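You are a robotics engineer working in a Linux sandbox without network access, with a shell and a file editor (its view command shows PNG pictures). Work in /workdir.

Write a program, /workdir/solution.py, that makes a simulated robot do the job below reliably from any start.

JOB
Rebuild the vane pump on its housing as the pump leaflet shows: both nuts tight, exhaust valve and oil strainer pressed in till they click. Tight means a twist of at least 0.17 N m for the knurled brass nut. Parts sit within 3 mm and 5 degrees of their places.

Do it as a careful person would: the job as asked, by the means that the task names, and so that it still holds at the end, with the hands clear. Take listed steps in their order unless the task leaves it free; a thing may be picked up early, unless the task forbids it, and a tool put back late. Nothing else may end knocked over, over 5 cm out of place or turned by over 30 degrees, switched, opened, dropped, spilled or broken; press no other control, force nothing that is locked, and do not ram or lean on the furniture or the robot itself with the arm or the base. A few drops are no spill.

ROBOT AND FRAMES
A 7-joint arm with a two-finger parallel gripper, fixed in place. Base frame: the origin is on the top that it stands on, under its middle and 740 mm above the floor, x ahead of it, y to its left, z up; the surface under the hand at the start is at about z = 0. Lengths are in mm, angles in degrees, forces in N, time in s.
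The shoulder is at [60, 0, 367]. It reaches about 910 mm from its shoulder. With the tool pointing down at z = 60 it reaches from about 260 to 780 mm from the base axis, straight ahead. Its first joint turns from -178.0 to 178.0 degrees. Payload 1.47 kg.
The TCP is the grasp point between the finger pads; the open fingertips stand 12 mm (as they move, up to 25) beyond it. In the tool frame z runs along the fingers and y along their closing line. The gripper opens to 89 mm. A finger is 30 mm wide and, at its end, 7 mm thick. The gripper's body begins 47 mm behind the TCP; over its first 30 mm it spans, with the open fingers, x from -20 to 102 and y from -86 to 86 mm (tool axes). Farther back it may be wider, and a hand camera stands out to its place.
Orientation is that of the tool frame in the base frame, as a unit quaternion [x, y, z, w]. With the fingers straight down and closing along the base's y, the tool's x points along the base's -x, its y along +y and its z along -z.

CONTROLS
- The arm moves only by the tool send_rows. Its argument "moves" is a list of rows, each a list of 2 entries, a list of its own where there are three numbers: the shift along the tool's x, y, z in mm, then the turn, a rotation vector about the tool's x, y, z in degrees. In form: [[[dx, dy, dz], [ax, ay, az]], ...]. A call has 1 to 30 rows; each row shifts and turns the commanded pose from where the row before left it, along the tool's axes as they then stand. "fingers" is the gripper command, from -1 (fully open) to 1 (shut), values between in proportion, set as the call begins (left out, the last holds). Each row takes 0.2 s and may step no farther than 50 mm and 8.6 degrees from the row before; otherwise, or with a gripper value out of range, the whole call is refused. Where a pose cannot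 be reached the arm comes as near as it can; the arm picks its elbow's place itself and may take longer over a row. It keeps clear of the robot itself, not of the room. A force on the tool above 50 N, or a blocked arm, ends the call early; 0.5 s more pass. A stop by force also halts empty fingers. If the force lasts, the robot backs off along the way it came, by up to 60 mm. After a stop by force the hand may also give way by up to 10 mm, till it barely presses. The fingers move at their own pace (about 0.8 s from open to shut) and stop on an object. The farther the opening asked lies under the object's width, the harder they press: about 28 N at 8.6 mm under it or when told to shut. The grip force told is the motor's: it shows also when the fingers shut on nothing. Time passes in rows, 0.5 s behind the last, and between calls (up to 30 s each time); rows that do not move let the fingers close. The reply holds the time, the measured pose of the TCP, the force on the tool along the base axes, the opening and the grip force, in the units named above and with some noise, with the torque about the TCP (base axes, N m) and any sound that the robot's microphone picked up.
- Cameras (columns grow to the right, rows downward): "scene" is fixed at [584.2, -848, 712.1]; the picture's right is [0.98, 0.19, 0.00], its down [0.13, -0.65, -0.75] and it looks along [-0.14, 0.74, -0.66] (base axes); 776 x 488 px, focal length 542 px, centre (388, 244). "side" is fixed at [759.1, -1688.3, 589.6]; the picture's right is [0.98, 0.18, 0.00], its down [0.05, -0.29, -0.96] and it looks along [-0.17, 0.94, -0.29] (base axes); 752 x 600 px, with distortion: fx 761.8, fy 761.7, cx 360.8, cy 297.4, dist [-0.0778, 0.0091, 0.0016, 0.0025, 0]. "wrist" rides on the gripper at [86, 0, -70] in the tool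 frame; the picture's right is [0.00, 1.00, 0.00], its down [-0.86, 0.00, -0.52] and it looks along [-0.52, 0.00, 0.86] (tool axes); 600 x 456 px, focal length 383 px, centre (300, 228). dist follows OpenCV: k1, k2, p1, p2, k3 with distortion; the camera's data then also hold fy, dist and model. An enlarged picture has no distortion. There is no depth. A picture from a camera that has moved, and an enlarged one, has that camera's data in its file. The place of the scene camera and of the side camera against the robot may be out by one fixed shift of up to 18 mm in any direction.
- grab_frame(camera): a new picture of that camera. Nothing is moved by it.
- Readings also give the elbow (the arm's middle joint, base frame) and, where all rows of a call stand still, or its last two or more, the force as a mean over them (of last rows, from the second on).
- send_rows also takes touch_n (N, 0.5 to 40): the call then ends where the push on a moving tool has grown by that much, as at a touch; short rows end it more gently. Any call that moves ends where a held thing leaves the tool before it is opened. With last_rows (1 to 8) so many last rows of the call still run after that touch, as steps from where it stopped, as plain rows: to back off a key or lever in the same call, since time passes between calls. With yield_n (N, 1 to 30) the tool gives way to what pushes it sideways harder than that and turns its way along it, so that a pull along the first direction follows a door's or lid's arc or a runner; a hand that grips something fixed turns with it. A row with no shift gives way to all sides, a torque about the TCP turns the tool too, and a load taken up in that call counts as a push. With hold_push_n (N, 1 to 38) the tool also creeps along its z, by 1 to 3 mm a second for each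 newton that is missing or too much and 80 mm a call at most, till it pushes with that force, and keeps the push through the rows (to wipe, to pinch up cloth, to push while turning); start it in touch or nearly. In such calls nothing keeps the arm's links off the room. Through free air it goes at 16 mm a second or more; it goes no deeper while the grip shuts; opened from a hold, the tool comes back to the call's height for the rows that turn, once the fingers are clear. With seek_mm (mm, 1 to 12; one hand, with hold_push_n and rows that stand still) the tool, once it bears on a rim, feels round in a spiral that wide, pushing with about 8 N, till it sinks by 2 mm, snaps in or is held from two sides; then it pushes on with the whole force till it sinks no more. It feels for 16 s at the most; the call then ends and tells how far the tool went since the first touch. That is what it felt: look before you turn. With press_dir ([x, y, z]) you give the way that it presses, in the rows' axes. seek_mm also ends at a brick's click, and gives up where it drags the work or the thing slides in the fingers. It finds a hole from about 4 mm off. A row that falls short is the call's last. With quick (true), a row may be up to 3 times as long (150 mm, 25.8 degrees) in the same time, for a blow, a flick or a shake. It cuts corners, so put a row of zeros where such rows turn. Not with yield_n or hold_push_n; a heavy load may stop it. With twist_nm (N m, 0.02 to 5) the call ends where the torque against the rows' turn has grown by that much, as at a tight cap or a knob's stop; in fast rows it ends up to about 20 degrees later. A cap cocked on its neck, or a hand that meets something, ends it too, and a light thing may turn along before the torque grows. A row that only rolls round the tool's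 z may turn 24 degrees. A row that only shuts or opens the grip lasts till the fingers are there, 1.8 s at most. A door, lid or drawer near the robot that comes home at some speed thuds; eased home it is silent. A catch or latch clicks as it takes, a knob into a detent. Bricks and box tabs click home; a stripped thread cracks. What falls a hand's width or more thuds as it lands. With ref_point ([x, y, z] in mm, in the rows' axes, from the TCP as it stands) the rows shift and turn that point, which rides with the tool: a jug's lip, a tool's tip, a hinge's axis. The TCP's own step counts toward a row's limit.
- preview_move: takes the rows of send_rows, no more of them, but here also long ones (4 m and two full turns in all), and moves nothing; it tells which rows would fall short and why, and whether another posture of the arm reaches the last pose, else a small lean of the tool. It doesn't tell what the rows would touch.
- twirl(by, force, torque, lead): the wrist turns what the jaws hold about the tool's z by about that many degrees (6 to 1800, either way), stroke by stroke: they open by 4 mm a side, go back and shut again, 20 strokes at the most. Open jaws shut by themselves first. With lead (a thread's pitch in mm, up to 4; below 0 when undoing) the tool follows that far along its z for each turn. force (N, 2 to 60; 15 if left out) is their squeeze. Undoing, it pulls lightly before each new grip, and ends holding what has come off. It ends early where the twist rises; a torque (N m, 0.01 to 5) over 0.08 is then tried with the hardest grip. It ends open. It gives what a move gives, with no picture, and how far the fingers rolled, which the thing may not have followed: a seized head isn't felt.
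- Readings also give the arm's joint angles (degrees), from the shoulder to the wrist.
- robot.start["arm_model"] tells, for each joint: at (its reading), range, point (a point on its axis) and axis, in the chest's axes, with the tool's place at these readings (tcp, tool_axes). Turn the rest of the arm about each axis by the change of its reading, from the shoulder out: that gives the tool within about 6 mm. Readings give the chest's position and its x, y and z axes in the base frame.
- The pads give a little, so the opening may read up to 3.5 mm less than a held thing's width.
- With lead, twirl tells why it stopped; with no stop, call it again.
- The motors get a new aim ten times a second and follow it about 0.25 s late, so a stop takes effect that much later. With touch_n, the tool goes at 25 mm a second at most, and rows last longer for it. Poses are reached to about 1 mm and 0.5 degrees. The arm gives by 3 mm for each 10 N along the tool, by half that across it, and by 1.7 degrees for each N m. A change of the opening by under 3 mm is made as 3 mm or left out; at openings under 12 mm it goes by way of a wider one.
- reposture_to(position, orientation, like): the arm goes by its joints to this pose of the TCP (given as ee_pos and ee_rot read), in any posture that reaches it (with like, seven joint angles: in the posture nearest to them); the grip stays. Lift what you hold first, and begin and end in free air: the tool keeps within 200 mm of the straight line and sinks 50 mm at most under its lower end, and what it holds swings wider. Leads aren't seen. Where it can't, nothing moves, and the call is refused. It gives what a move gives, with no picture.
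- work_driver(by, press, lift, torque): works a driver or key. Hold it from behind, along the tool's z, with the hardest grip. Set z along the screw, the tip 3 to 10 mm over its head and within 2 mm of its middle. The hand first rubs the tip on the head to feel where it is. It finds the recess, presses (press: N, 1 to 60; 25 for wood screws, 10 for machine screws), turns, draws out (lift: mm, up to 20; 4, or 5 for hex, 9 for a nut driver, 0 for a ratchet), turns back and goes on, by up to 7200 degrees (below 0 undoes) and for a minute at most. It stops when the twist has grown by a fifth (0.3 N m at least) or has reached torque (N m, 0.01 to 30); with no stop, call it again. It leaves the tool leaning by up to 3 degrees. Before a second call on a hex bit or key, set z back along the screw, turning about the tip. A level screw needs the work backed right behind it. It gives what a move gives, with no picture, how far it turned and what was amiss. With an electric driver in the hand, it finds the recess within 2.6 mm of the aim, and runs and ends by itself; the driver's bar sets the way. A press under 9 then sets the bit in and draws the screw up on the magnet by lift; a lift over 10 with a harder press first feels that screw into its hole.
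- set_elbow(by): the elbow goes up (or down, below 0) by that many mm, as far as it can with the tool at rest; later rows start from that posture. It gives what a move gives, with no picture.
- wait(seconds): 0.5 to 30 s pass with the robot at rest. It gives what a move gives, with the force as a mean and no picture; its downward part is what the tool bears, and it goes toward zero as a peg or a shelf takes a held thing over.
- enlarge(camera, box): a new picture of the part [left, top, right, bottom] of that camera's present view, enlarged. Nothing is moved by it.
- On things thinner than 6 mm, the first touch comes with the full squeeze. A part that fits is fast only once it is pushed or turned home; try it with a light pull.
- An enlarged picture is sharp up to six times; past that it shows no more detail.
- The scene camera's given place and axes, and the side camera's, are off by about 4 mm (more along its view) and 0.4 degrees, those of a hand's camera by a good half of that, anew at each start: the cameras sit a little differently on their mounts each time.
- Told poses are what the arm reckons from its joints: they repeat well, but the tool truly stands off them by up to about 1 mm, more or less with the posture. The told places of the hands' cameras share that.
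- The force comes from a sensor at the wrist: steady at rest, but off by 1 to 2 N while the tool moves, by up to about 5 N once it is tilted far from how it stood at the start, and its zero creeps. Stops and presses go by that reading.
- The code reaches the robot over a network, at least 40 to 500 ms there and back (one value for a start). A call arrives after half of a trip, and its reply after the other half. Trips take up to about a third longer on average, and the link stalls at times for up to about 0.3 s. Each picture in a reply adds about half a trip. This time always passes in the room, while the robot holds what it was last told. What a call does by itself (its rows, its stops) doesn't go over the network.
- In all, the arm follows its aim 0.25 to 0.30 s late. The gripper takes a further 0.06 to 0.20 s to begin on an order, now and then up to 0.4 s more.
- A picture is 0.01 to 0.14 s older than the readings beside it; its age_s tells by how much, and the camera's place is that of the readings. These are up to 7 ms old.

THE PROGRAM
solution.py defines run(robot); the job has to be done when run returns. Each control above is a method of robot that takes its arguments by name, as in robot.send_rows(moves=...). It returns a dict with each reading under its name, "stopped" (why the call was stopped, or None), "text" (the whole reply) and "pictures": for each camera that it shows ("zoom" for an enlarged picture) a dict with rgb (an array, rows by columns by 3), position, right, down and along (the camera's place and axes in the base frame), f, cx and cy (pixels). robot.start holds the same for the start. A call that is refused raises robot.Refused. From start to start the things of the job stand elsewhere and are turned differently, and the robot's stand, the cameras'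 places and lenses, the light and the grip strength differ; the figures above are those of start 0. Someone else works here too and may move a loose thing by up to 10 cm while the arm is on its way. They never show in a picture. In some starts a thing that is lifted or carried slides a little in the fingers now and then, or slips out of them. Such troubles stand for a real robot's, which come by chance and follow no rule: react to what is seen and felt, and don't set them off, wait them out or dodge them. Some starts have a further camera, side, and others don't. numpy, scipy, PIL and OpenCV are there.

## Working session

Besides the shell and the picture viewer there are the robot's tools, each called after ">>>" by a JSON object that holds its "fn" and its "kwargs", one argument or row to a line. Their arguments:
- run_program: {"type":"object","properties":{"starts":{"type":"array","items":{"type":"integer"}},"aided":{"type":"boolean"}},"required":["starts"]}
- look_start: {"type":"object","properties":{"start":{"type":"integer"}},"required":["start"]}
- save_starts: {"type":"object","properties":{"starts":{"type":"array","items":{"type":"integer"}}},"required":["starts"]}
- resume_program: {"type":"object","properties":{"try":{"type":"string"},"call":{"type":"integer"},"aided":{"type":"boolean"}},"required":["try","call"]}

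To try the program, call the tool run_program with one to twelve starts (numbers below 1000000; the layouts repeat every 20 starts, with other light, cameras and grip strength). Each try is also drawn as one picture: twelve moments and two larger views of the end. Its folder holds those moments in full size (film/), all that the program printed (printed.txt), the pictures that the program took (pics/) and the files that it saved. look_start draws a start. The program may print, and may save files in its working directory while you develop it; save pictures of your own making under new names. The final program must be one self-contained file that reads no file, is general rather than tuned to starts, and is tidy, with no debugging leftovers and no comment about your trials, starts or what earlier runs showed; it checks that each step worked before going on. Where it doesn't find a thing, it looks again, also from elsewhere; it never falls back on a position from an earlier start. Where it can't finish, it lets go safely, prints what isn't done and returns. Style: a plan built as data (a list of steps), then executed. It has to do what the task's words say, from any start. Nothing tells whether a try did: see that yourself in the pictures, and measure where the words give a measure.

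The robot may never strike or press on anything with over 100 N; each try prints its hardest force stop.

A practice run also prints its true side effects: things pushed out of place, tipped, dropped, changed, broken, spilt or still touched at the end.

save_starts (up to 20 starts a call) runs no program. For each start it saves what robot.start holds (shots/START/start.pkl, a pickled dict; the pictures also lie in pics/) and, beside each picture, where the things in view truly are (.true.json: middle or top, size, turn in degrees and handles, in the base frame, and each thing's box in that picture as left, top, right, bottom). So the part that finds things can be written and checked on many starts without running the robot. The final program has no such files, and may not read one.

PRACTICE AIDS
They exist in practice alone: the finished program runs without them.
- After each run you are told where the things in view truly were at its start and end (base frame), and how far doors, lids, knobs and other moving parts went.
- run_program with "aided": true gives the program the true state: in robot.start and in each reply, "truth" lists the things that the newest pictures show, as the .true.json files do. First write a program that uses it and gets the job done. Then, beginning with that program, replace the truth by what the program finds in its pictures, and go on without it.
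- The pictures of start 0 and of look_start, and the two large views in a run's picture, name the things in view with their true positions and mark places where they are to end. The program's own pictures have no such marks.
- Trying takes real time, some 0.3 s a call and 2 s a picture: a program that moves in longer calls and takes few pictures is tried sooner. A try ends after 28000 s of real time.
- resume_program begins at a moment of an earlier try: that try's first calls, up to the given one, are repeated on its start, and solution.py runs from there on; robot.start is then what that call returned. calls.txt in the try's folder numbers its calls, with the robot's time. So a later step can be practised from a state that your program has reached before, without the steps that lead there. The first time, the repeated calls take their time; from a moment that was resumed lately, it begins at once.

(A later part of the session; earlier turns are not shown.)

>>> {"fn": "run_program", "kwargs": {
  "starts": [160,161,162,163,164,165,166,167,168,169,170,171]
}}

```text
start 160: the program ran to its end; ended at 1628 s after 605 calls; force stops 0; side effects: none; picture: runs/045_start160/film.png
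truly, at the start (base frame, mm): orange shaft seal middle [443.0, -197.0, 23.0], turned -50.0 degrees; tall slotted rotor middle [300.0, 172.0, 13.0], turned -122.0 degrees; tall stator ring middle [220.0, 25.0, 13.0], turned 148.0 degrees; tall brown vane middle [478.0, -148.0, 25.0], turned 40.0 degrees; tall brown vane middle [504.0, -179.0, 25.0], turned 40.0 degrees; short slotted rotor middle [330.0, 316.0, 8.0], turned 71.0 degrees; short stator ring middle [370.0, 63.0, 8.0], turned -129.0 degrees; short green vane middle [491.0, -58.0, 8.0], turned -149.0 degrees; short green vane middle [384.0, -281.0, 8.0], turned 27.0 degrees; flat middle plate middle [712.0, -230.0, 15.0], turned -19.0 degrees; black end cover middle [576.0, -99.0, 11.0], turned -44.0 degrees; small steel washer middle [488.0, -251.0, 21.0], turned -50.0 degrees; small steel washer middle [526.0, -297.0, 21.0], turned -50.0 degrees; knurled brass nut middle [297.0, -210.0, 8.0], turned -155.0 degrees; knurled brass nut middle [259.0, -119.0, 8.0], turned 91.0 degrees; red exhaust valve middle [587.0, -446.0, 9.0], turned -155.0 degrees
truly, at the end (base frame, mm): orange shaft seal middle [361.0, -78.0, 31.0], turned -41.0 degrees; tall slotted rotor middle [361.0, -78.0, 47.0], turned 135.0 degrees; tall stator ring middle [364.0, -75.0, 47.0], turned -45.0 degrees; tall brown vane middle [375.0, -92.0, 47.0], turned -45.0 degrees; tall brown vane middle [346.0, -62.0, 47.0], turned -45.0 degrees; short slotted rotor middle [361.0, -78.0, 74.0], turned 135.0 degrees; short stator ring middle [363.0, -75.0, 74.0], turned -45.0 degrees; short green vane middle [375.0, -92.0, 74.0], turned 135.0 degrees; short green vane middle [347.0, -64.0, 74.0], turned -45.0 degrees; flat middle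 plate middle [363.0, -76.0, 63.0], turned -45.0 degrees; black end cover middle [363.0, -75.0, 93.0], turned -45.0 degrees; small steel washer middle [316.0, -53.0, 91.0], turned -42.0 degrees; small steel washer middle [386.0, -123.0, 91.0], turned -31.0 degrees; knurled brass nut middle [386.0, -123.0, 99.0], turned -141.0 degrees; knurled brass nut middle [315.0, -52.0, 99.0], turned 82.0 degrees; red exhaust valve middle [363.0, -46.0, 95.0], turned -46.0 degrees
Trying again: the tall ring is not where it was seen.
Trying again: the arm stopped short (stopped in row 8: the held thing left the tool; the commanded pose is now the measured one).
Trying again: the short rotor has left the fingers.
Trying again: the short rotor has left the fingers.
The pump is rebuilt.

start 161: the program ran to its end; ended at 1535 s after 584 calls; force stops 0; side effects: none; picture: runs/045_start161/film.png
truly, at the start (base frame, mm): orange shaft seal middle [496.0, -218.0, 23.0], turned -49.0 degrees; tall slotted rotor middle [219.0, 7.0, 13.0], turned -55.0 degrees; tall stator ring middle [259.0, -169.0, 13.0], turned -60.0 degrees; tall brown vane middle [531.0, -168.0, 25.0], turned 41.0 degrees; tall brown vane middle [557.0, -199.0, 25.0], turned 41.0 degrees; short slotted rotor middle [156.0, 216.0, 8.0], turned 20.0 degrees; short stator ring middle [365.0, 153.0, 8.0], turned -69.0 degrees; short green vane middle [414.0, -135.0, 16.0], turned -130.0 degrees; short green vane middle [487.0, -322.0, 8.0], turned -111.0 degrees; flat middle plate middle [727.0, -216.0, 15.0], turned -62.0 degrees; black end cover middle [628.0, -90.0, 11.0], turned -48.0 degrees; small steel washer middle [542.0, -271.0, 21.0], turned -49.0 degrees; small steel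 washer middle [581.0, -316.0, 21.0], turned -49.0 degrees; knurled brass nut middle [508.0, -23.0, 8.0], turned 0.0 degrees; knurled brass nut middle [484.0, 88.0, 8.0], turned -176.0 degrees; red exhaust valve middle [444.0, -434.0, 9.0], turned -152.0 degrees
truly, at the end (base frame, mm): orange shaft seal middle [432.0, -78.0, 31.0], turned -33.0 degrees; tall slotted rotor middle [431.0, -78.0, 47.0], turned -45.0 degrees; tall stator ring middle [434.0, -75.0, 47.0], turned -45.0 degrees; tall brown vane middle [446.0, -93.0, 47.0], turned -45.0 degrees; tall brown vane middle [417.0, -64.0, 47.0], turned -45.0 degrees; short slotted rotor middle [431.0, -77.0, 74.0], turned -45.0 degrees; short stator ring middle [434.0, -75.0, 74.0], turned -45.0 degrees; short green vane middle [417.0, -64.0, 74.0], turned -43.0 degrees; short green vane middle [445.0, -92.0, 74.0], turned -45.0 degrees; flat middle plate middle [434.0, -75.0, 63.0], turned -45.0 degrees; black end cover middle [434.0, -75.0, 93.0], turned -45.0 degrees; small steel washer middle [386.0, -53.0, 91.0], turned -41.0 degrees; small steel washer middle [457.0, -123.0, 91.0], turned -38.0 degrees; knurled brass nut middle [457.0, -123.0, 99.0], turned -63.0 degrees; knurled brass nut middle [386.0, -52.0, 99.0], turned 158.0 degrees; red exhaust valve middle [433.0, -46.0, 95.0], turned 100.0 degrees
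The pump is rebuilt.

start 162: the program ran to its end; ended at 1572 s after 624 calls; force stops 0; side effects: none; picture: runs/045_start162/film.png
truly, at the start (base frame, mm): orange shaft seal middle [570.0, 192.0, 23.0], turned -3.0 degrees; tall slotted rotor middle [323.0, 130.0, 13.0], turned 101.0 degrees; tall stator ring middle [258.0, 229.0, 13.0], turned -12.0 degrees; tall brown vane middle [558.0, 251.0, 25.0], turned 87.0 degrees; tall brown vane middle [598.0, 249.0, 25.0], turned 87.0 degrees; short slotted rotor middle [63.0, 382.0, 8.0], turned -87.0 degrees; short stator ring middle [235.0, 346.0, 8.0], turned 10.0 degrees; short green vane middle [837.0, 198.0, 8.0], turned 145.0 degrees; short green vane middle [480.0, 146.0, 8.0], turned -135.0 degrees; flat middle plate middle [720.0, 406.0, 15.0], turned -5.0 degrees; black end cover middle [572.0, 368.0, 11.0], turned 12.0 degrees; small steel washer middle [640.0, 189.0, 21.0], turned -3.0 degrees; small steel washer middle [700.0, 186.0, 21.0], turned -3.0 degrees; knurled brass nut middle [132.0, 245.0, 8.0], turned 172.0 degrees; knurled brass nut middle [123.0, 383.0, 8.0], turned 96.0 degrees; red exhaust valve middle [438.0, 71.0, 8.0], turned -98.0 degrees
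truly, at the end (base frame, mm): orange shaft seal middle [411.0, 250.0, 31.0], turned -19.0 degrees; tall slotted rotor middle [410.0, 250.0, 47.0], turned -180.0 degrees; tall stator ring middle [410.0, 254.0, 47.0], turned 0.0 degrees; tall brown vane middle [430.0, 251.0, 47.0], turned 0.0 degrees; tall brown vane middle [390.0, 250.0, 47.0], turned -1.0 degrees; short slotted rotor middle [410.0, 250.0, 74.0], turned 180.0 degrees; short stator ring middle [410.0, 254.0, 74.0], turned 0.0 degrees; short green vane middle [431.0, 250.0, 74.0], turned 0.0 degrees; short green vane middle [390.0, 250.0, 74.0], turned 0.0 degrees; flat middle plate middle [410.0, 253.0, 63.0], turned 0.0 degrees; black end cover middle [411.0, 254.0, 93.0], turned 0.0 degrees; small steel washer middle [361.0, 236.0, 91.0], turned 20.0 degrees; small steel washer middle [460.0, 236.0, 91.0], turned 6.0 degrees; knurled brass nut middle [460.0, 236.0, 99.0], turned 95.0 degrees; knurled brass nut middle [360.0, 236.0, 99.0], turned 42.0 degrees; red exhaust valve middle [390.0, 274.0, 95.0], turned -35.0 degrees
Trying again: the oil strainer has left the fingers.
The pump is rebuilt.

start 163: the program ran to its end; ended at 1587 s after 733 calls; force stops 0; side effects: none; picture: runs/045_start163/film.png
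truly, at the start (base frame, mm): orange shaft seal middle [489.0, -235.0, 23.0], turned -61.0 degrees; tall slotted rotor middle [181.0, 72.0, 13.0], turned 110.0 degrees; tall stator ring middle [267.0, -111.0, 13.0], turned -160.0 degrees; tall brown vane middle [532.0, -193.0, 25.0], turned 29.0 degrees; tall brown vane middle [552.0, -228.0, 25.0], turned 29.0 degrees; short slotted rotor middle [328.0, 274.0, 8.0], turned -40.0 degrees; short stator ring middle [390.0, 142.0, 8.0], turned -58.0 degrees; short green vane middle [360.0, -193.0, 8.0], turned -22.0 degrees; short green vane middle [530.0, 31.0, 8.0], turned -6.0 degrees; flat middle plate middle [731.0, -202.0, 15.0], turned -33.0 degrees; black end cover middle [627.0, -92.0, 11.0], turned -34.0 degrees; small steel washer middle [523.0, -296.0, 21.0], turned -61.0 degrees; small steel washer middle [553.0, -348.0, 21.0], turned -61.0 degrees; knurled brass nut middle [376.0, 24.0, 8.0], turned -48.0 degrees; knurled brass nut middle [475.0, 73.0, 8.0], turned -31.0 degrees; red exhaust valve middle [341.0, -3.0, 9.0], turned 103.0 degrees
truly, at the end (base frame, mm): orange shaft seal middle [432.0, -78.0, 31.0], turned -57.0 degrees; tall slotted rotor middle [431.0, -77.0, 47.0], turned 134.0 degrees; tall stator ring middle [434.0, -75.0, 47.0], turned -45.0 degrees; tall brown vane middle [417.0, -63.0, 47.0], turned -46.0 degrees; tall brown vane middle [446.0, -92.0, 47.0], turned 134.0 degrees; short slotted rotor middle [432.0, -78.0, 74.0], turned -45.0 degrees; short stator ring middle [434.0, -75.0, 74.0], turned -45.0 degrees; short green vane middle [446.0, -92.0, 74.0], turned -45.0 degrees; short green vane middle [417.0, -64.0, 74.0], turned -44.0 degrees; flat middle plate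 middle [434.0, -75.0, 63.0], turned -45.0 degrees; black end cover middle [434.0, -76.0, 93.0], turned -45.0 degrees; small steel washer middle [386.0, -52.0, 91.0], turned -33.0 degrees; small steel washer middle [457.0, -123.0, 91.0], turned -33.0 degrees; knurled brass nut middle [386.0, -52.0, 99.0], turned -141.0 degrees; knurled brass nut middle [457.0, -123.0, 99.0], turned -58.0 degrees; red exhaust valve middle [434.0, -46.0, 95.0], turned 170.0 degrees
Trying again: the brown vane lies otherwise than it seemed.
Trying again: the fingers did not close on the oil strainer as they should.
Trying again: the exhaust valve does not enter its port.
Trying again: the exhaust valve has left the fingers.
The pump is rebuilt.

start 164: the program ran to its end; ended at 1728 s after 724 calls; force stops 0; side effects: none; picture: runs/045_start164/film.png
truly, at the start (base frame, mm): orange shaft seal middle [484.0, -302.0, 23.0], turned -53.0 degrees; tall slotted rotor middle [182.0, 154.0, 13.0], turned -146.0 degrees; tall stator ring middle [283.0, 276.0, 13.0], turned 138.0 degrees; tall brown vane middle [521.0, -255.0, 25.0], turned 37.0 degrees; tall brown vane middle [545.0, -287.0, 25.0], turned 37.0 degrees; short slotted rotor middle [252.0, -118.0, 8.0], turned 149.0 degrees; short stator ring middle [267.0, 43.0, 8.0], turned 51.0 degrees; short green vane middle [705.0, -134.0, 8.0], turned 45.0 degrees; short green vane middle [347.0, -141.0, 16.0], turned 106.0 degrees; flat middle plate middle [687.0, -268.0, 15.0], turned -52.0 degrees; black end cover middle [574.0, -129.0, 11.0], turned -53.0 degrees; small steel washer middle [526.0, -358.0, 21.0], turned -53.0 degrees; small steel washer middle [562.0, -406.0, 21.0], turned -53.0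 degrees; knurled brass nut middle [159.0, -109.0, 8.0], turned 63.0 degrees; knurled brass nut middle [502.0, -61.0, 8.0], turned 153.0 degrees; red exhaust valve middle [774.0, -123.0, 8.0], turned -45.0 degrees
truly, at the end (base frame, mm): orange shaft seal middle [396.0, -114.0, 31.0], turned -36.0 degrees; tall slotted rotor middle [396.0, -113.0, 47.0], turned 135.0 degrees; tall stator ring middle [398.0, -111.0, 47.0], turned -45.0 degrees; tall brown vane middle [381.0, -99.0, 47.0], turned -45.0 degrees; tall brown vane middle [410.0, -127.0, 47.0], turned -45.0 degrees; short slotted rotor middle [396.0, -113.0, 74.0], turned 135.0 degrees; short stator ring middle [399.0, -111.0, 74.0], turned -45.0 degrees; short green vane middle [412.0, -128.0, 74.0], turned -45.0 degrees; short green vane middle [383.0, -99.0, 74.0], turned 135.0 degrees; flat middle plate middle [399.0, -111.0, 63.0], turned -45.0 degrees; black end cover middle [399.0, -111.0, 93.0], turned -45.0 degrees; small steel washer middle [422.0, -158.0, 91.0], turned -52.0 degrees; small steel washer middle [351.0, -88.0, 91.0], turned -32.0 degrees; knurled brass nut middle [421.0, -158.0, 99.0], turned 15.0 degrees; knurled brass nut middle [351.0, -88.0, 99.0], turned 96.0 degrees; red exhaust valve middle [399.0, -82.0, 95.0], turned -121.0 degrees
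Trying again: the fingers met something beside the short ring.
Trying again: the arm stopped short (stopped in row 7: the held thing left the tool; the commanded pose is now the measured one).
Trying again: the short ring has left the fingers.
Trying again: the arm stopped short (out of reach).
Trying again: the arm stopped short (out of reach).
The pump is rebuilt.

start 165: the program ran to its end; ended at 1159 s after 654 calls; force stops 2, the hardest at 50 N; side effects: none; picture: runs/045_start165/film.png
truly, at the start (base frame, mm): orange shaft seal middle [489.0, -218.0, 23.0], turned -48.0 degrees; tall slotted rotor middle [223.0, 220.0, 13.0], turned -134.0 degrees; tall stator ring middle [223.0, -2.0, 13.0], turned -157.0 degrees; tall brown vane middle [522.0, -168.0, 25.0], turned 42.0 degrees; tall brown vane middle [549.0, -198.0, 25.0], turned 42.0 degrees; short slotted rotor middle [299.0, -144.0, 8.0], turned -116.0 degrees; short stator ring middle [385.0, 70.0, 8.0], turned 38.0 degrees; short green vane middle [509.0, 25.0, 8.0], turned -69.0 degrees; short green vane middle [414.0, -9.0, 16.0], turned 114.0 degrees; flat middle plate middle [735.0, -220.0, 15.0], turned -45.0 degrees; black end cover middle [627.0, -127.0, 11.0], turned -49.0 degrees; small steel washer middle [537.0, -270.0, 21.0], turned -48.0 degrees; small steel washer middle [577.0, -314.0, 21.0], turned -48.0 degrees; knurled brass nut middle [440.0, -296.0, 8.0], turned -53.0 degrees; knurled brass nut middle [521.0, -33.0, 8.0], turned -62.0 degrees; red exhaust valve middle [845.0, -71.0, 8.0], turned -179.0 degrees
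truly, at the end (base frame, mm): orange shaft seal middle [432.0, -78.0, 31.0], turned -30.0 degrees; tall slotted rotor middle [432.0, -78.0, 47.0], turned 135.0 degrees; tall stator ring middle [435.0, -75.0, 47.0], turned -45.0 degrees; tall brown vane middle [446.0, -92.0, 47.0], turned -45.0 degrees; tall brown vane middle [417.0, -63.0, 47.0], turned -45.0 degrees; short slotted rotor middle [431.0, -78.0, 74.0], turned -45.0 degrees; short stator ring middle [434.0, -75.0, 74.0], turned -45.0 degrees; short green vane middle [417.0, -64.0, 74.0], turned -45.0 degrees; flat middle plate middle [434.0, -75.0, 63.0], turned -45.0 degrees; black end cover middle [434.0, -75.0, 93.0], turned -45.0 degrees; small steel washer middle [342.0, -298.0, 1.0], turned -38.0 degrees; small steel washer middle [387.0, -52.0, 91.0], turned -37.0 degrees; knurled brass nut middle [440.0, -296.0, 8.0], turned -53.0 degrees; knurled brass nut middle [521.0, -33.0, 8.0], turned -62.0 degrees; red exhaust valve middle [845.0, -71.0, 8.0], turned -179.0 degrees; white oil strainer middle [758.0, -347.0, 9.0], turned 108.0 degrees
Trying again: the washer does not go in.
Trying again: the fingers did not close on the washer as they should.
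Trying again: the fingers did not close on the washer as they should.
Trying again: the fingers did not close on the washer as they should.
Trying again: the fingers did not close on the washer as they should.
Trying again: the fingers did not close on the washer as they should.
Trying again: the fingers did not close on the washer as they should.
Trying again: the fingers did not close on the washer as they should.
Trying again: the fingers did not close on the washer as they should.
Trying again: the fingers did not close on the washer as they should.
Trying again: the fingers did not close on the washer as they should.
Trying again: the fingers did not close on the washer as they should.
Giving up: the washer could not be fitted.
Not done: washer, knurled nut, knurled nut, oil strainer, exhaust valve.

start 166: the program ran to its end; ended at 2039 s after 775 calls; force stops 0; side effects: none; picture: runs/045_start166/film.png
truly, at the start (base frame, mm): orange shaft seal middle [442.0, 197.0, 23.0], turned 0.0 degrees; tall slotted rotor middle [58.0, 336.0, 13.0], turned -6.0 degrees; tall stator ring middle [183.0, 155.0, 13.0], turned -104.0 degrees; tall brown vane middle [428.0, 255.0, 25.0], turned 90.0 degrees; tall brown vane middle [468.0, 255.0, 25.0], turned 90.0 degrees; short slotted rotor middle [52.0, 253.0, 8.0], turned 134.0 degrees; short stator ring middle [173.0, 336.0, 8.0], turned 91.0 degrees; short green vane middle [315.0, 366.0, 8.0], turned -112.0 degrees; short green vane middle [336.0, 120.0, 8.0], turned 158.0 degrees; flat middle plate middle [636.0, 441.0, 15.0], turned -8.0 degrees; black end cover middle [482.0, 344.0, 11.0], turned 4.0 degrees; small steel washer middle [512.0, 197.0, 21.0], turned 0.0 degrees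; small steel washer middle [572.0, 196.0, 21.0], turned 0.0 degrees; knurled brass nut middle [399.0, 100.0, 8.0], turned -58.0 degrees; knurled brass nut middle [383.0, 364.0, 8.0], turned 38.0 degrees; red exhaust valve middle [579.0, 130.0, 8.0], turned -73.0 degrees
truly, at the end (base frame, mm): orange shaft seal middle [311.0, 250.0, 31.0], turned -25.0 degrees; tall slotted rotor middle [310.0, 250.0, 47.0], turned 0.0 degrees; tall stator ring middle [310.0, 254.0, 47.0], turned 0.0 degrees; tall brown vane middle [289.0, 250.0, 47.0], turned -179.0 degrees; tall brown vane middle [330.0, 250.0, 47.0], turned 180.0 degrees; short slotted rotor middle [310.0, 250.0, 74.0], turned -1.0 degrees; short stator ring middle [310.0, 254.0, 74.0], turned -1.0 degrees; short green vane middle [289.0, 250.0, 74.0], turned 179.0 degrees; short green vane middle [330.0, 250.0, 74.0], turned 179.0 degrees; flat middle plate middle [311.0, 254.0, 63.0], turned 0.0 degrees; black end cover middle [310.0, 254.0, 93.0], turned 0.0 degrees; small steel washer middle [260.0, 236.0, 91.0], turned 33.0 degrees; small steel washer middle [360.0, 236.0, 91.0], turned 21.0 degrees; knurled brass nut middle [360.0, 236.0, 99.0], turned -44.0 degrees; knurled brass nut middle [260.0, 236.0, 99.0], turned 21.0 degrees; red exhaust valve middle [289.0, 274.0, 95.0], turned 146.0 degrees
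Trying again: the tall ring lies otherwise than it seemed.
Trying again: there is no clear way for the arm.
Trying again: the short rotor has left the fingers.
Trying again: the arm stopped short (stopped in row 8: the held thing left the tool; the commanded pose is now the measured one).
Trying again: the arm stopped short (stopped in row 8: the held thing left the tool; the commanded pose is now the measured one).
The pump is rebuilt.

start 167: the program ran to its end; ended at 1502 s after 612 calls; force stops 0; side effects: none; picture: runs/045_start167/film.png
truly, at the start (base frame, mm): orange shaft seal middle [141.0, -580.0, 23.0], turned -103.0 degrees; tall slotted rotor middle [45.0, -272.0, 13.0], turned 51.0 degrees; tall stator ring middle [240.0, -233.0, 13.0], turned 178.0 degrees; tall brown vane middle [201.0, -578.0, 25.0], turned -13.0 degrees; tall brown vane middle [191.0, -617.0, 25.0], turned -13.0 degrees; short slotted rotor middle [312.0, -111.0, 8.0], turned -83.0 degrees; short stator ring middle [468.0, -103.0, 8.0], turned -105.0 degrees; short green vane middle [321.0, -321.0, 8.0], turned 143.0 degrees; short green vane middle [334.0, -636.0, 8.0], turned 32.0 degrees; flat middle plate middle [320.0, -759.0, 15.0], turned -76.0 degrees; black end cover middle [308.0, -512.0, 11.0], turned 81.0 degrees; small steel washer middle [125.0, -648.0, 21.0], turned -103.0 degrees; small steel washer middle [111.0, -706.0, 21.0], turned -103.0 degrees; knurled brass nut middle [102.0, -364.0, 8.0], turned -121.0 degrees; knurled brass nut middle [84.0, -422.0, 8.0], turned -110.0 degrees; red exhaust valve middle [468.0, -697.0, 8.0], turned -110.0 degrees
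truly, at the end (base frame, mm): orange shaft seal middle [200.0, -411.0, 31.0], turned -101.0 degrees; tall slotted rotor middle [200.0, -410.0, 47.0], turned 90.0 degrees; tall stator ring middle [204.0, -410.0, 47.0], turned -90.0 degrees; tall brown vane middle [201.0, -389.0, 47.0], turned -90.0 degrees; tall brown vane middle [200.0, -431.0, 47.0], turned -91.0 degrees; short slotted rotor middle [200.0, -410.0, 74.0], turned -90.0 degrees; short stator ring middle [204.0, -409.0, 74.0], turned -90.0 degrees; short green vane middle [201.0, -429.0, 74.0], turned 90.0 degrees; short green vane middle [200.0, -390.0, 74.0], turned 90.0 degrees; flat middle plate middle [203.0, -410.0, 63.0], turned -90.0 degrees; black end cover middle [204.0, -410.0, 93.0], turned -90.0 degrees; small steel washer middle [187.0, -360.0, 91.0], turned -98.0 degrees; small steel washer middle [186.0, -460.0, 91.0], turned -100.0 degrees; knurled brass nut middle [186.0, -360.0, 99.0], turned -72.0 degrees; knurled brass nut middle [186.0, -460.0, 99.0], turned -81.0 degrees; red exhaust valve middle [224.0, -389.0, 95.0], turned -89.0 degrees
Trying again: the short ring is not where it was seen.
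Trying again: the arm stopped short (out of reach).
The pump is rebuilt.

start 168: the program ran to its end; ended at 1470 s after 548 calls; force stops 0; side effects: none; picture: runs/045_start168/film.png
truly, at the start (base frame, mm): orange shaft seal middle [542.0, 190.0, 23.0], turned 0.0 degrees; tall slotted rotor middle [184.0, 377.0, 13.0], turned 83.0 degrees; tall stator ring middle [278.0, 188.0, 13.0], turned 136.0 degrees; tall brown vane middle [527.0, 248.0, 25.0], turned 90.0 degrees; tall brown vane middle [567.0, 248.0, 25.0], turned 90.0 degrees; short slotted rotor middle [47.0, 274.0, 8.0], turned 149.0 degrees; short stator ring middle [316.0, 350.0, 8.0], turned 19.0 degrees; short green vane middle [481.0, 21.0, 8.0], turned 124.0 degrees; short green vane middle [484.0, 318.0, 8.0], turned -53.0 degrees; flat middle plate middle [770.0, 363.0, 15.0], turned -28.0 degrees; black end cover middle [579.0, 380.0, 11.0], turned 10.0 degrees; small steel washer middle [612.0, 191.0, 21.0], turned 0.0 degrees; small steel washer middle [672.0, 191.0, 21.0], turned 0.0 degrees; knurled brass nut middle [468.0, 49.0, 8.0], turned 77.0 degrees; knurled brass nut middle [465.0, 155.0, 8.0], turned 43.0 degrees; red exhaust valve middle [641.0, 6.0, 8.0], turned 13.0 degrees
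truly, at the end (base frame, mm): orange shaft seal middle [411.0, 250.0, 31.0], turned 3.0 degrees; tall slotted rotor middle [410.0, 250.0, 47.0], turned 0.0 degrees; tall stator ring middle [410.0, 254.0, 47.0], turned 0.0 degrees; tall brown vane middle [390.0, 251.0, 47.0], turned -1.0 degrees; tall brown vane middle [430.0, 250.0, 47.0], turned 178.0 degrees; short slotted rotor middle [410.0, 250.0, 74.0], turned 0.0 degrees; short stator ring middle [410.0, 254.0, 74.0], turned 0.0 degrees; short green vane middle [389.0, 251.0, 74.0], turned 0.0 degrees; short green vane middle [430.0, 250.0, 74.0], turned 0.0 degrees; flat middle plate middle [410.0, 254.0, 63.0], turned 0.0 degrees; black end cover middle [410.0, 254.0, 93.0], turned 0.0 degrees; small steel washer middle [460.0, 236.0, 91.0], turned 2.0 degrees; small steel washer middle [361.0, 236.0, 91.0], turned 17.0 degrees; knurled brass nut middle [460.0, 236.0, 99.0], turned 118.0 degrees; knurled brass nut middle [360.0, 236.0, 99.0], turned -12.0 degrees; red exhaust valve middle [389.0, 274.0, 95.0], turned 144.0 degrees
Trying again: the arm stopped short (stopped in row 8: the held thing left the tool; the commanded pose is now the measured one).
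The pump is rebuilt.

start 169: the program ran to its end; ended at 1380 s after 583 calls; force stops 0; side effects: none; picture: runs/045_start169/film.png
truly, at the start (base frame, mm): orange shaft seal middle [518.0, -245.0, 23.0], turned -43.0 degrees; tall slotted rotor middle [277.0, 128.0, 13.0], turned -137.0 degrees; tall stator ring middle [226.0, -38.0, 13.0], turned -36.0 degrees; tall brown vane middle [547.0, -193.0, 25.0], turned 47.0 degrees; tall brown vane middle [576.0, -220.0, 25.0], turned 47.0 degrees; short slotted rotor middle [370.0, 242.0, 8.0], turned 95.0 degrees; short stator ring middle [449.0, 59.0, 8.0], turned 0.0 degrees; short green vane middle [497.0, -40.0, 8.0], turned -48.0 degrees; short green vane middle [763.0, -129.0, 8.0], turned 177.0 degrees; flat middle plate middle [731.0, -226.0, 15.0], turned -56.0 degrees; black end cover middle [621.0, -82.0, 11.0], turned -38.0 degrees; small steel washer middle [570.0, -293.0, 21.0], turned -43.0 degrees; small steel washer middle [614.0, -334.0, 21.0], turned -43.0 degrees; knurled brass nut middle [303.0, -132.0, 8.0], turned -23.0 degrees; knurled brass nut middle [567.0, 24.0, 8.0], turned 126.0 degrees; red exhaust valve middle [388.0, -295.0, 8.0], turned -26.0 degrees
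truly, at the end (base frame, mm): orange shaft seal middle [432.0, -78.0, 31.0], turned -29.0 degrees; tall slotted rotor middle [432.0, -78.0, 47.0], turned 135.0 degrees; tall stator ring middle [434.0, -75.0, 47.0], turned -45.0 degrees; tall brown vane middle [446.0, -92.0, 47.0], turned -45.0 degrees; tall brown vane middle [417.0, -63.0, 47.0], turned -43.0 degrees; short slotted rotor middle [431.0, -78.0, 74.0], turned -44.0 degrees; short stator ring middle [434.0, -75.0, 74.0], turned -45.0 degrees; short green vane middle [446.0, -92.0, 74.0], turned 136.0 degrees; short green vane middle [417.0, -63.0, 74.0], turned -44.0 degrees; flat middle plate middle [434.0, -75.0, 63.0], turned -45.0 degrees; black end cover middle [435.0, -75.0, 93.0], turned -45.0 degrees; small steel washer middle [387.0, -52.0, 91.0], turned -40.0 degrees; small steel washer middle [457.0, -124.0, 91.0], turned -42.0 degrees; knurled brass nut middle [386.0, -52.0, 99.0], turned -30.0 degrees; knurled brass nut middle [457.0, -123.0, 99.0], turned -134.0 degrees; red exhaust valve middle [434.0, -46.0, 95.0], turned -81.0 degrees
Trying again: the arm stopped short (stopped in row 8: the held thing left the tool; the commanded pose is now the measured one).
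Trying again: the oil strainer has left the fingers.
The pump is rebuilt.

start 170: the program ran to its end; ended at 1269 s after 514 calls; force stops 0; side effects: none; picture: runs/045_start170/film.png
truly, at the start (base frame, mm): orange shaft seal middle [490.0, -222.0, 23.0], turned -46.0 degrees; tall slotted rotor middle [299.0, 16.0, 13.0], turned 12.0 degrees; tall stator ring middle [329.0, -252.0, 13.0], turned 9.0 degrees; tall brown vane middle [521.0, -171.0, 25.0], turned 44.0 degrees; tall brown vane middle [549.0, -200.0, 25.0], turned 44.0 degrees; short slotted rotor middle [287.0, 259.0, 8.0], turned 56.0 degrees; short stator ring middle [363.0, 126.0, 8.0], turned -40.0 degrees; short green vane middle [450.0, 81.0, 8.0], turned 34.0 degrees; short green vane middle [743.0, -342.0, 8.0], turned 135.0 degrees; flat middle plate middle [765.0, -259.0, 15.0], turned -29.0 degrees; black end cover middle [637.0, -116.0, 11.0], turned -44.0 degrees; small steel washer middle [538.0, -273.0, 21.0], turned -46.0 degrees; small steel washer middle [580.0, -316.0, 21.0], turned -46.0 degrees; knurled brass nut middle [525.0, -28.0, 8.0], turned 70.0 degrees; knurled brass nut middle [401.0, -166.0, 8.0], turned 51.0 degrees; red exhaust valve middle [470.0, -430.0, 8.0], turned -90.0 degrees
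truly, at the end (base frame, mm): orange shaft seal middle [432.0, -78.0, 31.0], turned -30.0 degrees; tall slotted rotor middle [431.0, -77.0, 47.0], turned -45.0 degrees; tall stator ring middle [434.0, -75.0, 47.0], turned -45.0 degrees; tall brown vane middle [417.0, -63.0, 47.0], turned -45.0 degrees; tall brown vane middle [447.0, -92.0, 47.0], turned 136.0 degrees; short slotted rotor middle [431.0, -78.0, 74.0], turned -45.0 degrees; short stator ring middle [434.0, -75.0, 74.0], turned -45.0 degrees; short green vane middle [417.0, -64.0, 74.0], turned 135.0 degrees; short green vane middle [445.0, -91.0, 74.0], turned 135.0 degrees; flat middle plate middle [434.0, -75.0, 63.0], turned -45.0 degrees; black end cover middle [434.0, -75.0, 93.0], turned -45.0 degrees; small steel washer middle [386.0, -52.0, 91.0], turned -44.0 degrees; small steel washer middle [457.0, -122.0, 91.0], turned -45.0 degrees; knurled brass nut middle [386.0, -52.0, 99.0], turned 39.0 degrees; knurled brass nut middle [457.0, -123.0, 99.0], turned 161.0 degrees; red exhaust valve middle [433.0, -46.0, 95.0], turned 101.0 degrees
The pump is rebuilt.

start 171: the program ran to its end; ended at 1351 s after 588 calls; force stops 0; side effects: none; picture: runs/045_start171/film.png
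truly, at the start (base frame, mm): orange shaft seal middle [556.0, 197.0, 23.0], turned 0.0 degrees; tall slotted rotor middle [179.0, 161.0, 13.0], turned 16.0 degrees; tall stator ring middle [338.0, 106.0, 13.0], turned -94.0 degrees; tall brown vane middle [541.0, 255.0, 25.0], turned 90.0 degrees; tall brown vane middle [581.0, 255.0, 25.0], turned 90.0 degrees; short slotted rotor middle [72.0, 299.0, 8.0], turned 180.0 degrees; short stator ring middle [336.0, 363.0, 8.0], turned 36.0 degrees; short green vane middle [473.0, 102.0, 8.0], turned -53.0 degrees; short green vane middle [664.0, 123.0, 8.0], turned -87.0 degrees; flat middle plate middle [712.0, 390.0, 15.0], turned 15.0 degrees; black end cover middle [558.0, 376.0, 11.0], turned -3.0 degrees; small steel washer middle [626.0, 197.0, 21.0], turned 0.0 degrees; small steel washer middle [686.0, 197.0, 21.0], turned 0.0 degrees; knurled brass nut middle [181.0, 264.0, 8.0], turned 58.0 degrees; knurled brass nut middle [460.0, 371.0, 8.0], turned 75.0 degrees; red exhaust valve middle [517.0, 104.0, 9.0], turned 133.0 degrees
truly, at the end (base frame, mm): orange shaft seal middle [410.0, 250.0, 31.0], turned 37.0 degrees; tall slotted rotor middle [410.0, 250.0, 47.0], turned 0.0 degrees; tall stator ring middle [411.0, 254.0, 47.0], turned 0.0 degrees; tall brown vane middle [431.0, 250.0, 47.0], turned 0.0 degrees; tall brown vane middle [390.0, 250.0, 47.0], turned -1.0 degrees; short slotted rotor middle [410.0, 249.0, 74.0], turned 180.0 degrees; short stator ring middle [411.0, 254.0, 74.0], turned 0.0 degrees; short green vane middle [390.0, 249.0, 74.0], turned -1.0 degrees; short green vane middle [431.0, 250.0, 74.0], turned 180.0 degrees; flat middle plate middle [411.0, 253.0, 63.0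], turned 0.0 degrees; black end cover middle [410.0, 254.0, 93.0], turned 0.0 degrees; small steel washer middle [460.0, 236.0, 91.0], turned 3.0 degrees; small steel washer middle [360.0, 236.0, 91.0], turned 21.0 degrees; knurled brass nut middle [360.0, 236.0, 99.0], turned -4.0 degrees; knurled brass nut middle [460.0, 236.0, 99.0], turned -155.0 degrees; red exhaust valve middle [389.0, 274.0, 95.0], turned 128.0 degrees
Trying again: the shaft seal does not go in.
Trying again: the knurled nut is not where it was seen.
The pump is rebuilt.
```

```bash
cd /workdir
awk '{print $1,$2,$4}' runs/045_start165/calls.txt | awk '$3!="send_rows" && $3!="preview_move"{printf "%s:%s:%s ",$1,$2,substr($3,1,3)}' | tr ' ' '\n' | awk -F: '$2>620 && $2<900' | tr '\n' ' '; echo; cat dev/tpic.py | head -20; ls runs/045_start165/pics | tail -5
```

```text
319:621.5:enl 324:631.5:enl 328:639.5:enl 335:652.6:enl 340:664.1:enl 344:670.5:enl 351:683.6:enl 356:694.0:enl 359:698.9:enl 366:711.9:rep 367:712.0:enl 379:728.7:enl 392:758.2:enl 405:787.6:enl 425:808.5:enl 428:812.9:gra 431:816.5:enl 438:825.0:enl 439:825.3:enl 442:830.8:enl 445:837.0:enl 448:844.8:rep 449:844.9:enl 452:849.5:enl 465:869.5:enl 468:872.9:enl 471:876.1:enl 484:894.5:enl 487:897.7:enl 
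import glob,cv2,numpy as np,sys
d='/workdir/runs/%s/'%sys.argv[1]
t=[l.split()[:2] for l in open(d+'calls.txt') if 'enlarge' in l]
fs=sorted(glob.glob(d+'pics/*_zoom.png'),key=lambda f:int(f.split('/')[-1].split('_')[0]))
ims=[]
for (n,a),f in zip(t,fs):
    if float(sys.argv[2])<float(a)<float(sys.argv[3]):
        im=cv2.resize(cv2.imread(f),(256,195),interpolation=cv2.INTER_AREA);cv2.putText(im,n+' '+a,(2,16),0,0.5,(0,255,255),1);ims.append(im)
print(len(ims))
while len(ims)%5: ims.append(ims[0]*0)
cv2.imwrite('/workdir/v/m.png',np.vstack([np.hstack(ims[i:i+5]) for i in range(0,len(ims),5)]))
692_zoom.png
695_zoom.json
695_zoom.png
698_zoom.json
698_zoom.png
```

```bash
cd /workdir; python3 dev/tpic.py 045_start165 680 880
```

```text
18
```

View /workdir/v/m.png

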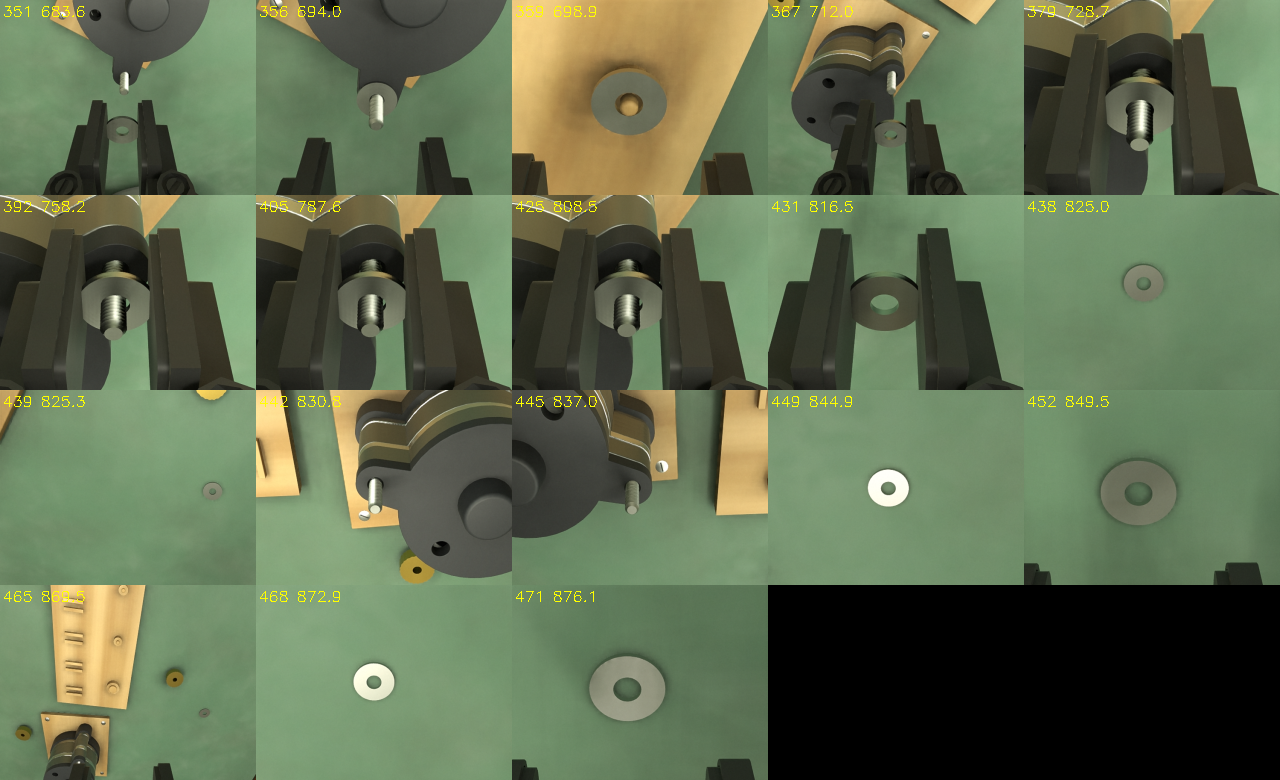

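```bash
cd /workdir; grep -n -i "washer" src/c_parts.py src/g_world.py src/h_grasp.py src/d_hand.py; sed -n '/^class Grip/,/^class Kind/p' src/c_parts.py; sed -n 1,125p src/h_grasp.py
```

```text
src/c_parts.py:173:WASHER = Kind("washer", Shape(Lathe([(9.03, 0), (9.03, 1.6)], [(9.03, 1.6), (3.32, 1.6)], flanks=False)),
class Grip:
    """A way to hold a part.

    point has to lie between the pads, from least to depth behind the fingertips. ways are the
    closing directions, or None for any across the part's axis. gap is the room left at each
    side on the way in. Grips that are not for fitting serve only to bring a part into reach.
    give is how far the opening may read under the width while the part is held.
    """

    def __init__(self, point, width, least, depth, ways=None, gap=5.0, offsets=(0,), fitting=True, give=3.6):
        self.point, self.width, self.least, self.depth = np.array(point, float), width, least, depth
        self.ways, self.gap, self.offsets, self.fitting, self.give = ways, gap, offsets, fitting, give


class Kind:
# ---------------------------------------------------------------- choosing a grasp

HOVER = 45.0
TIP_CLEARANCE = 1.0
PUSH, DRAG = Grip((0, 0, 0), 0, 0, 0), Grip((0, 0, 0), 0, 0, 1.3)


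@dataclass
class Grasp:
    """hold is the part's pose in the tool frame; goal is its pose when it is let go; away leads from the part to free air."""
    grip: Grip
    hold: np.ndarray
    goal: np.ndarray
    away: tuple = (0.0, 0.0, HOVER)

    @property
    def opening(self):
        return self.grip.width and min(FULL_OPENING, max(12.5, self.grip.width + 2 * self.grip.gap))

    def tool_for(self, frame):
        return frame @ inverse(self.hold)


class Planner:
    """Finds the ways in which a part can be taken from where it lies.

    In the pump it is to be let go at seat, after a way down of length rise, with the fingertips above level.
    """
    TILTS = range(-64, 65, 8)

    def __init__(self, kinematics, bench, part, seat, level, rise):
        self.kinematics, self.part, self.seat, self.level, self.rise = kinematics, part, seat, level, rise
        self.bench, self.obstacles, self.screen = bench, bench.obstacles(but=part), bench.screen()
        self.floor = min(part.floor, bench.floor_at(part.middle))
        self.rooms = {}

    def strain(self, tool, slope=0.1):
        """How awkward a tool pose is for the arm; the fingers' closing line may slope by that much at most."""
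        if tool[2, 2] > -0.39 or abs(tool[2, 1]) > slope or not self.kinematics.within_reach(tool):
            return np.inf
        lean, heading = split(tool)
        roll = abs(wrap(self.kinematics.azimuth(tool) - heading))
        return np.linalg.norm(lean) + 0.03 * roll + 0.5 * max(0.0, roll - 140)

    def directions(self, grip):
        """The turns of the tool, in the part's frame, that give a grip, with their strain at the pick."""
        frame, slope = self.part.frame, min(0.5, 0.1 + np.radians(self.part.tilt))
        for (rank, way), sign in product(enumerate(grip.ways or level_ways(range(0, 180, 15))), (1, -1)):
            closing = frame[:3, :3] @ way * sign
            for tilt in self.TILTS if abs(closing[2]) < slope else ():
                along = turn(closing * tilt) @ unit(closing * closing[2] - EZ)
                rotation = np.column_stack([np.cross(closing, along), closing, along])
                tool = pose(carry(frame, grip.point) - along * (tip_length(grip.width) - grip.least), rotation)
                strain = self.strain(tool, slope)
                if np.isfinite(strain):
                    yield frame[:3, :3].T @ rotation, strain + 0.3 * rank * bool(grip.ways)

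    def options(self, grips, goals, floor):
        """All grasps in which the fingertips stay above the floors at both ends, with their costs."""
        for grip in grips:
            offsets, span = np.array(grip.offsets, float), grip.width / 2 + grip.gap + 7
            for rotation, strain in self.directions(grip):
                fingers = pose(grip.point, rotation)
                hold = pose(EZ * tip_length(grip.width)) @ inverse(fingers)
                for goal in goals:
                    cost, depths = strain + 1.5 * self.strain(goal @ fingers), grip.depth
                    if not np.isfinite(cost):
                        continue
                    for frame, level in ((self.part.frame, self.floor), (goal, floor)):
                        across, aslant, along, height = frame[2] @ fingers
                        corners = height - offsets * across - FINGER_HALF_WIDTH * abs(across) - span * abs(aslant)
                        depths = np.minimum(depths, (corners - level - TIP_CLEARANCE) / -along)
                    for offset, deepest in zip(offsets, depths):
                        for depth in np.arange(deepest, grip.least - 0.01, -8):
                            yield (cost + max(offset / 2, -2 * offset) + 40 * (1 - depth / grip.depth),
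                                   Grasp(grip, shifted(hold, (offset, 0, -depth)), goal))

    def room(self, grasp, frame, away):
        """The room that the hand has at a pose of the part and on the way away from it; below 0 if the arm can't."""
        tool, away = grasp.tool_for(frame), np.array(away)
        key = (*tool[:3, 3].round(), *tool[:3, :2].round(2).flat, *away, grasp.opening)
        if key not in self.rooms:
            room = carry(tool, hand_at(grasp.opening).body)[:, 2].min() - 3
            for gone in np.arange(0, np.linalg.norm(away) - 5, 15):
                for width in {grasp.opening, grasp.grip.width} if room > 0 else ():
                    room = min(room, self.obstacles.hand_room(hand_at(width), shifted(tool, unit(away) * gone)))
            for end in (tool, shifted(tool, away)):
                if room > 0:
                    joints = self.kinematics.natural(end)
                    if not self.kinematics.allows(joints, 5) or self.obstacles.link_room(self.kinematics.link_points(joints)) < 0:
                        room = -1.0
            self.rooms[key] = room
        return self.rooms[key]

    def grasps(self, grips, goals, floor=0.0, rise=HOVER):
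        """Workable grasps, best first. rise is the length of the way down to the goals."""
        found, skin = [], self.part.kind.shape.skin[::3]
        for cost, grasp in sorted(self.options(grips, goals, floor), key=lambda option: option[0]):
            if len(found) >= 12 and (cost > min(total for total, _ in found) or len(found) >= 60):
                break
            pick = self.room(grasp, self.part.frame, grasp.away)
            place = self.room(grasp, grasp.goal, EZ * rise) if pick > 0.7 else -1.0
            if place > 0.7 and hand_at(grasp.grip.width).distance(carry(grasp.hold, skin)).min() > -0.3:
                eye = (grasp.tool_for(self.part.frame) @ CAMERA)[:3, 3] + EZ * HOVER
                hidden = self.screen.hides(carry(self.part.frame, skin), eye).mean()
                found.append((cost + 60 / pick + 20 / place + 40 * hidden, grasp))
        return [grasp for _, grasp in sorted(found, key=lambda option: option[0])]

    def fitting_grasps(self):
        kind = self.part.kind
        twins = [pose(yaw=yaw) for yaw in range(0, 360, 15)] if kind.round else kind.twins
        return self.grasps([grip for grip in kind.grips if grip.fitting], [self.seat @ twin for twin in twins], self.level, self.rise)

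    def rough_grips(self):
        """Grips of a lying round part by its two outermost points in any level direction."""
        frame, skin = self.part.frame, self.part.kind.shape.skin
        for way in level_ways(range(0, 180, 6)) @ frame[:3, :3]:
            extent = skin @ way
            ends = [skin[abs(extent - end) < 0.3].mean(0) for end in (extent.min(), extent.max())]
            if angle_between(way, ends[1] - ends[0]) < 25:
                yield Grip(np.mean(ends, 0), np.ptp(extent), 3, 7, [way], 3.5, (0, 4, -4, 7, -7, 9, -9))

    def layings(self, rest, place, drop=0.0):
        kind = self.part.kind
        return [kind.resting(rest, place, drop, yaw) @ twin for yaw in range(0, 360, 20) for twin in kind.twins]
```

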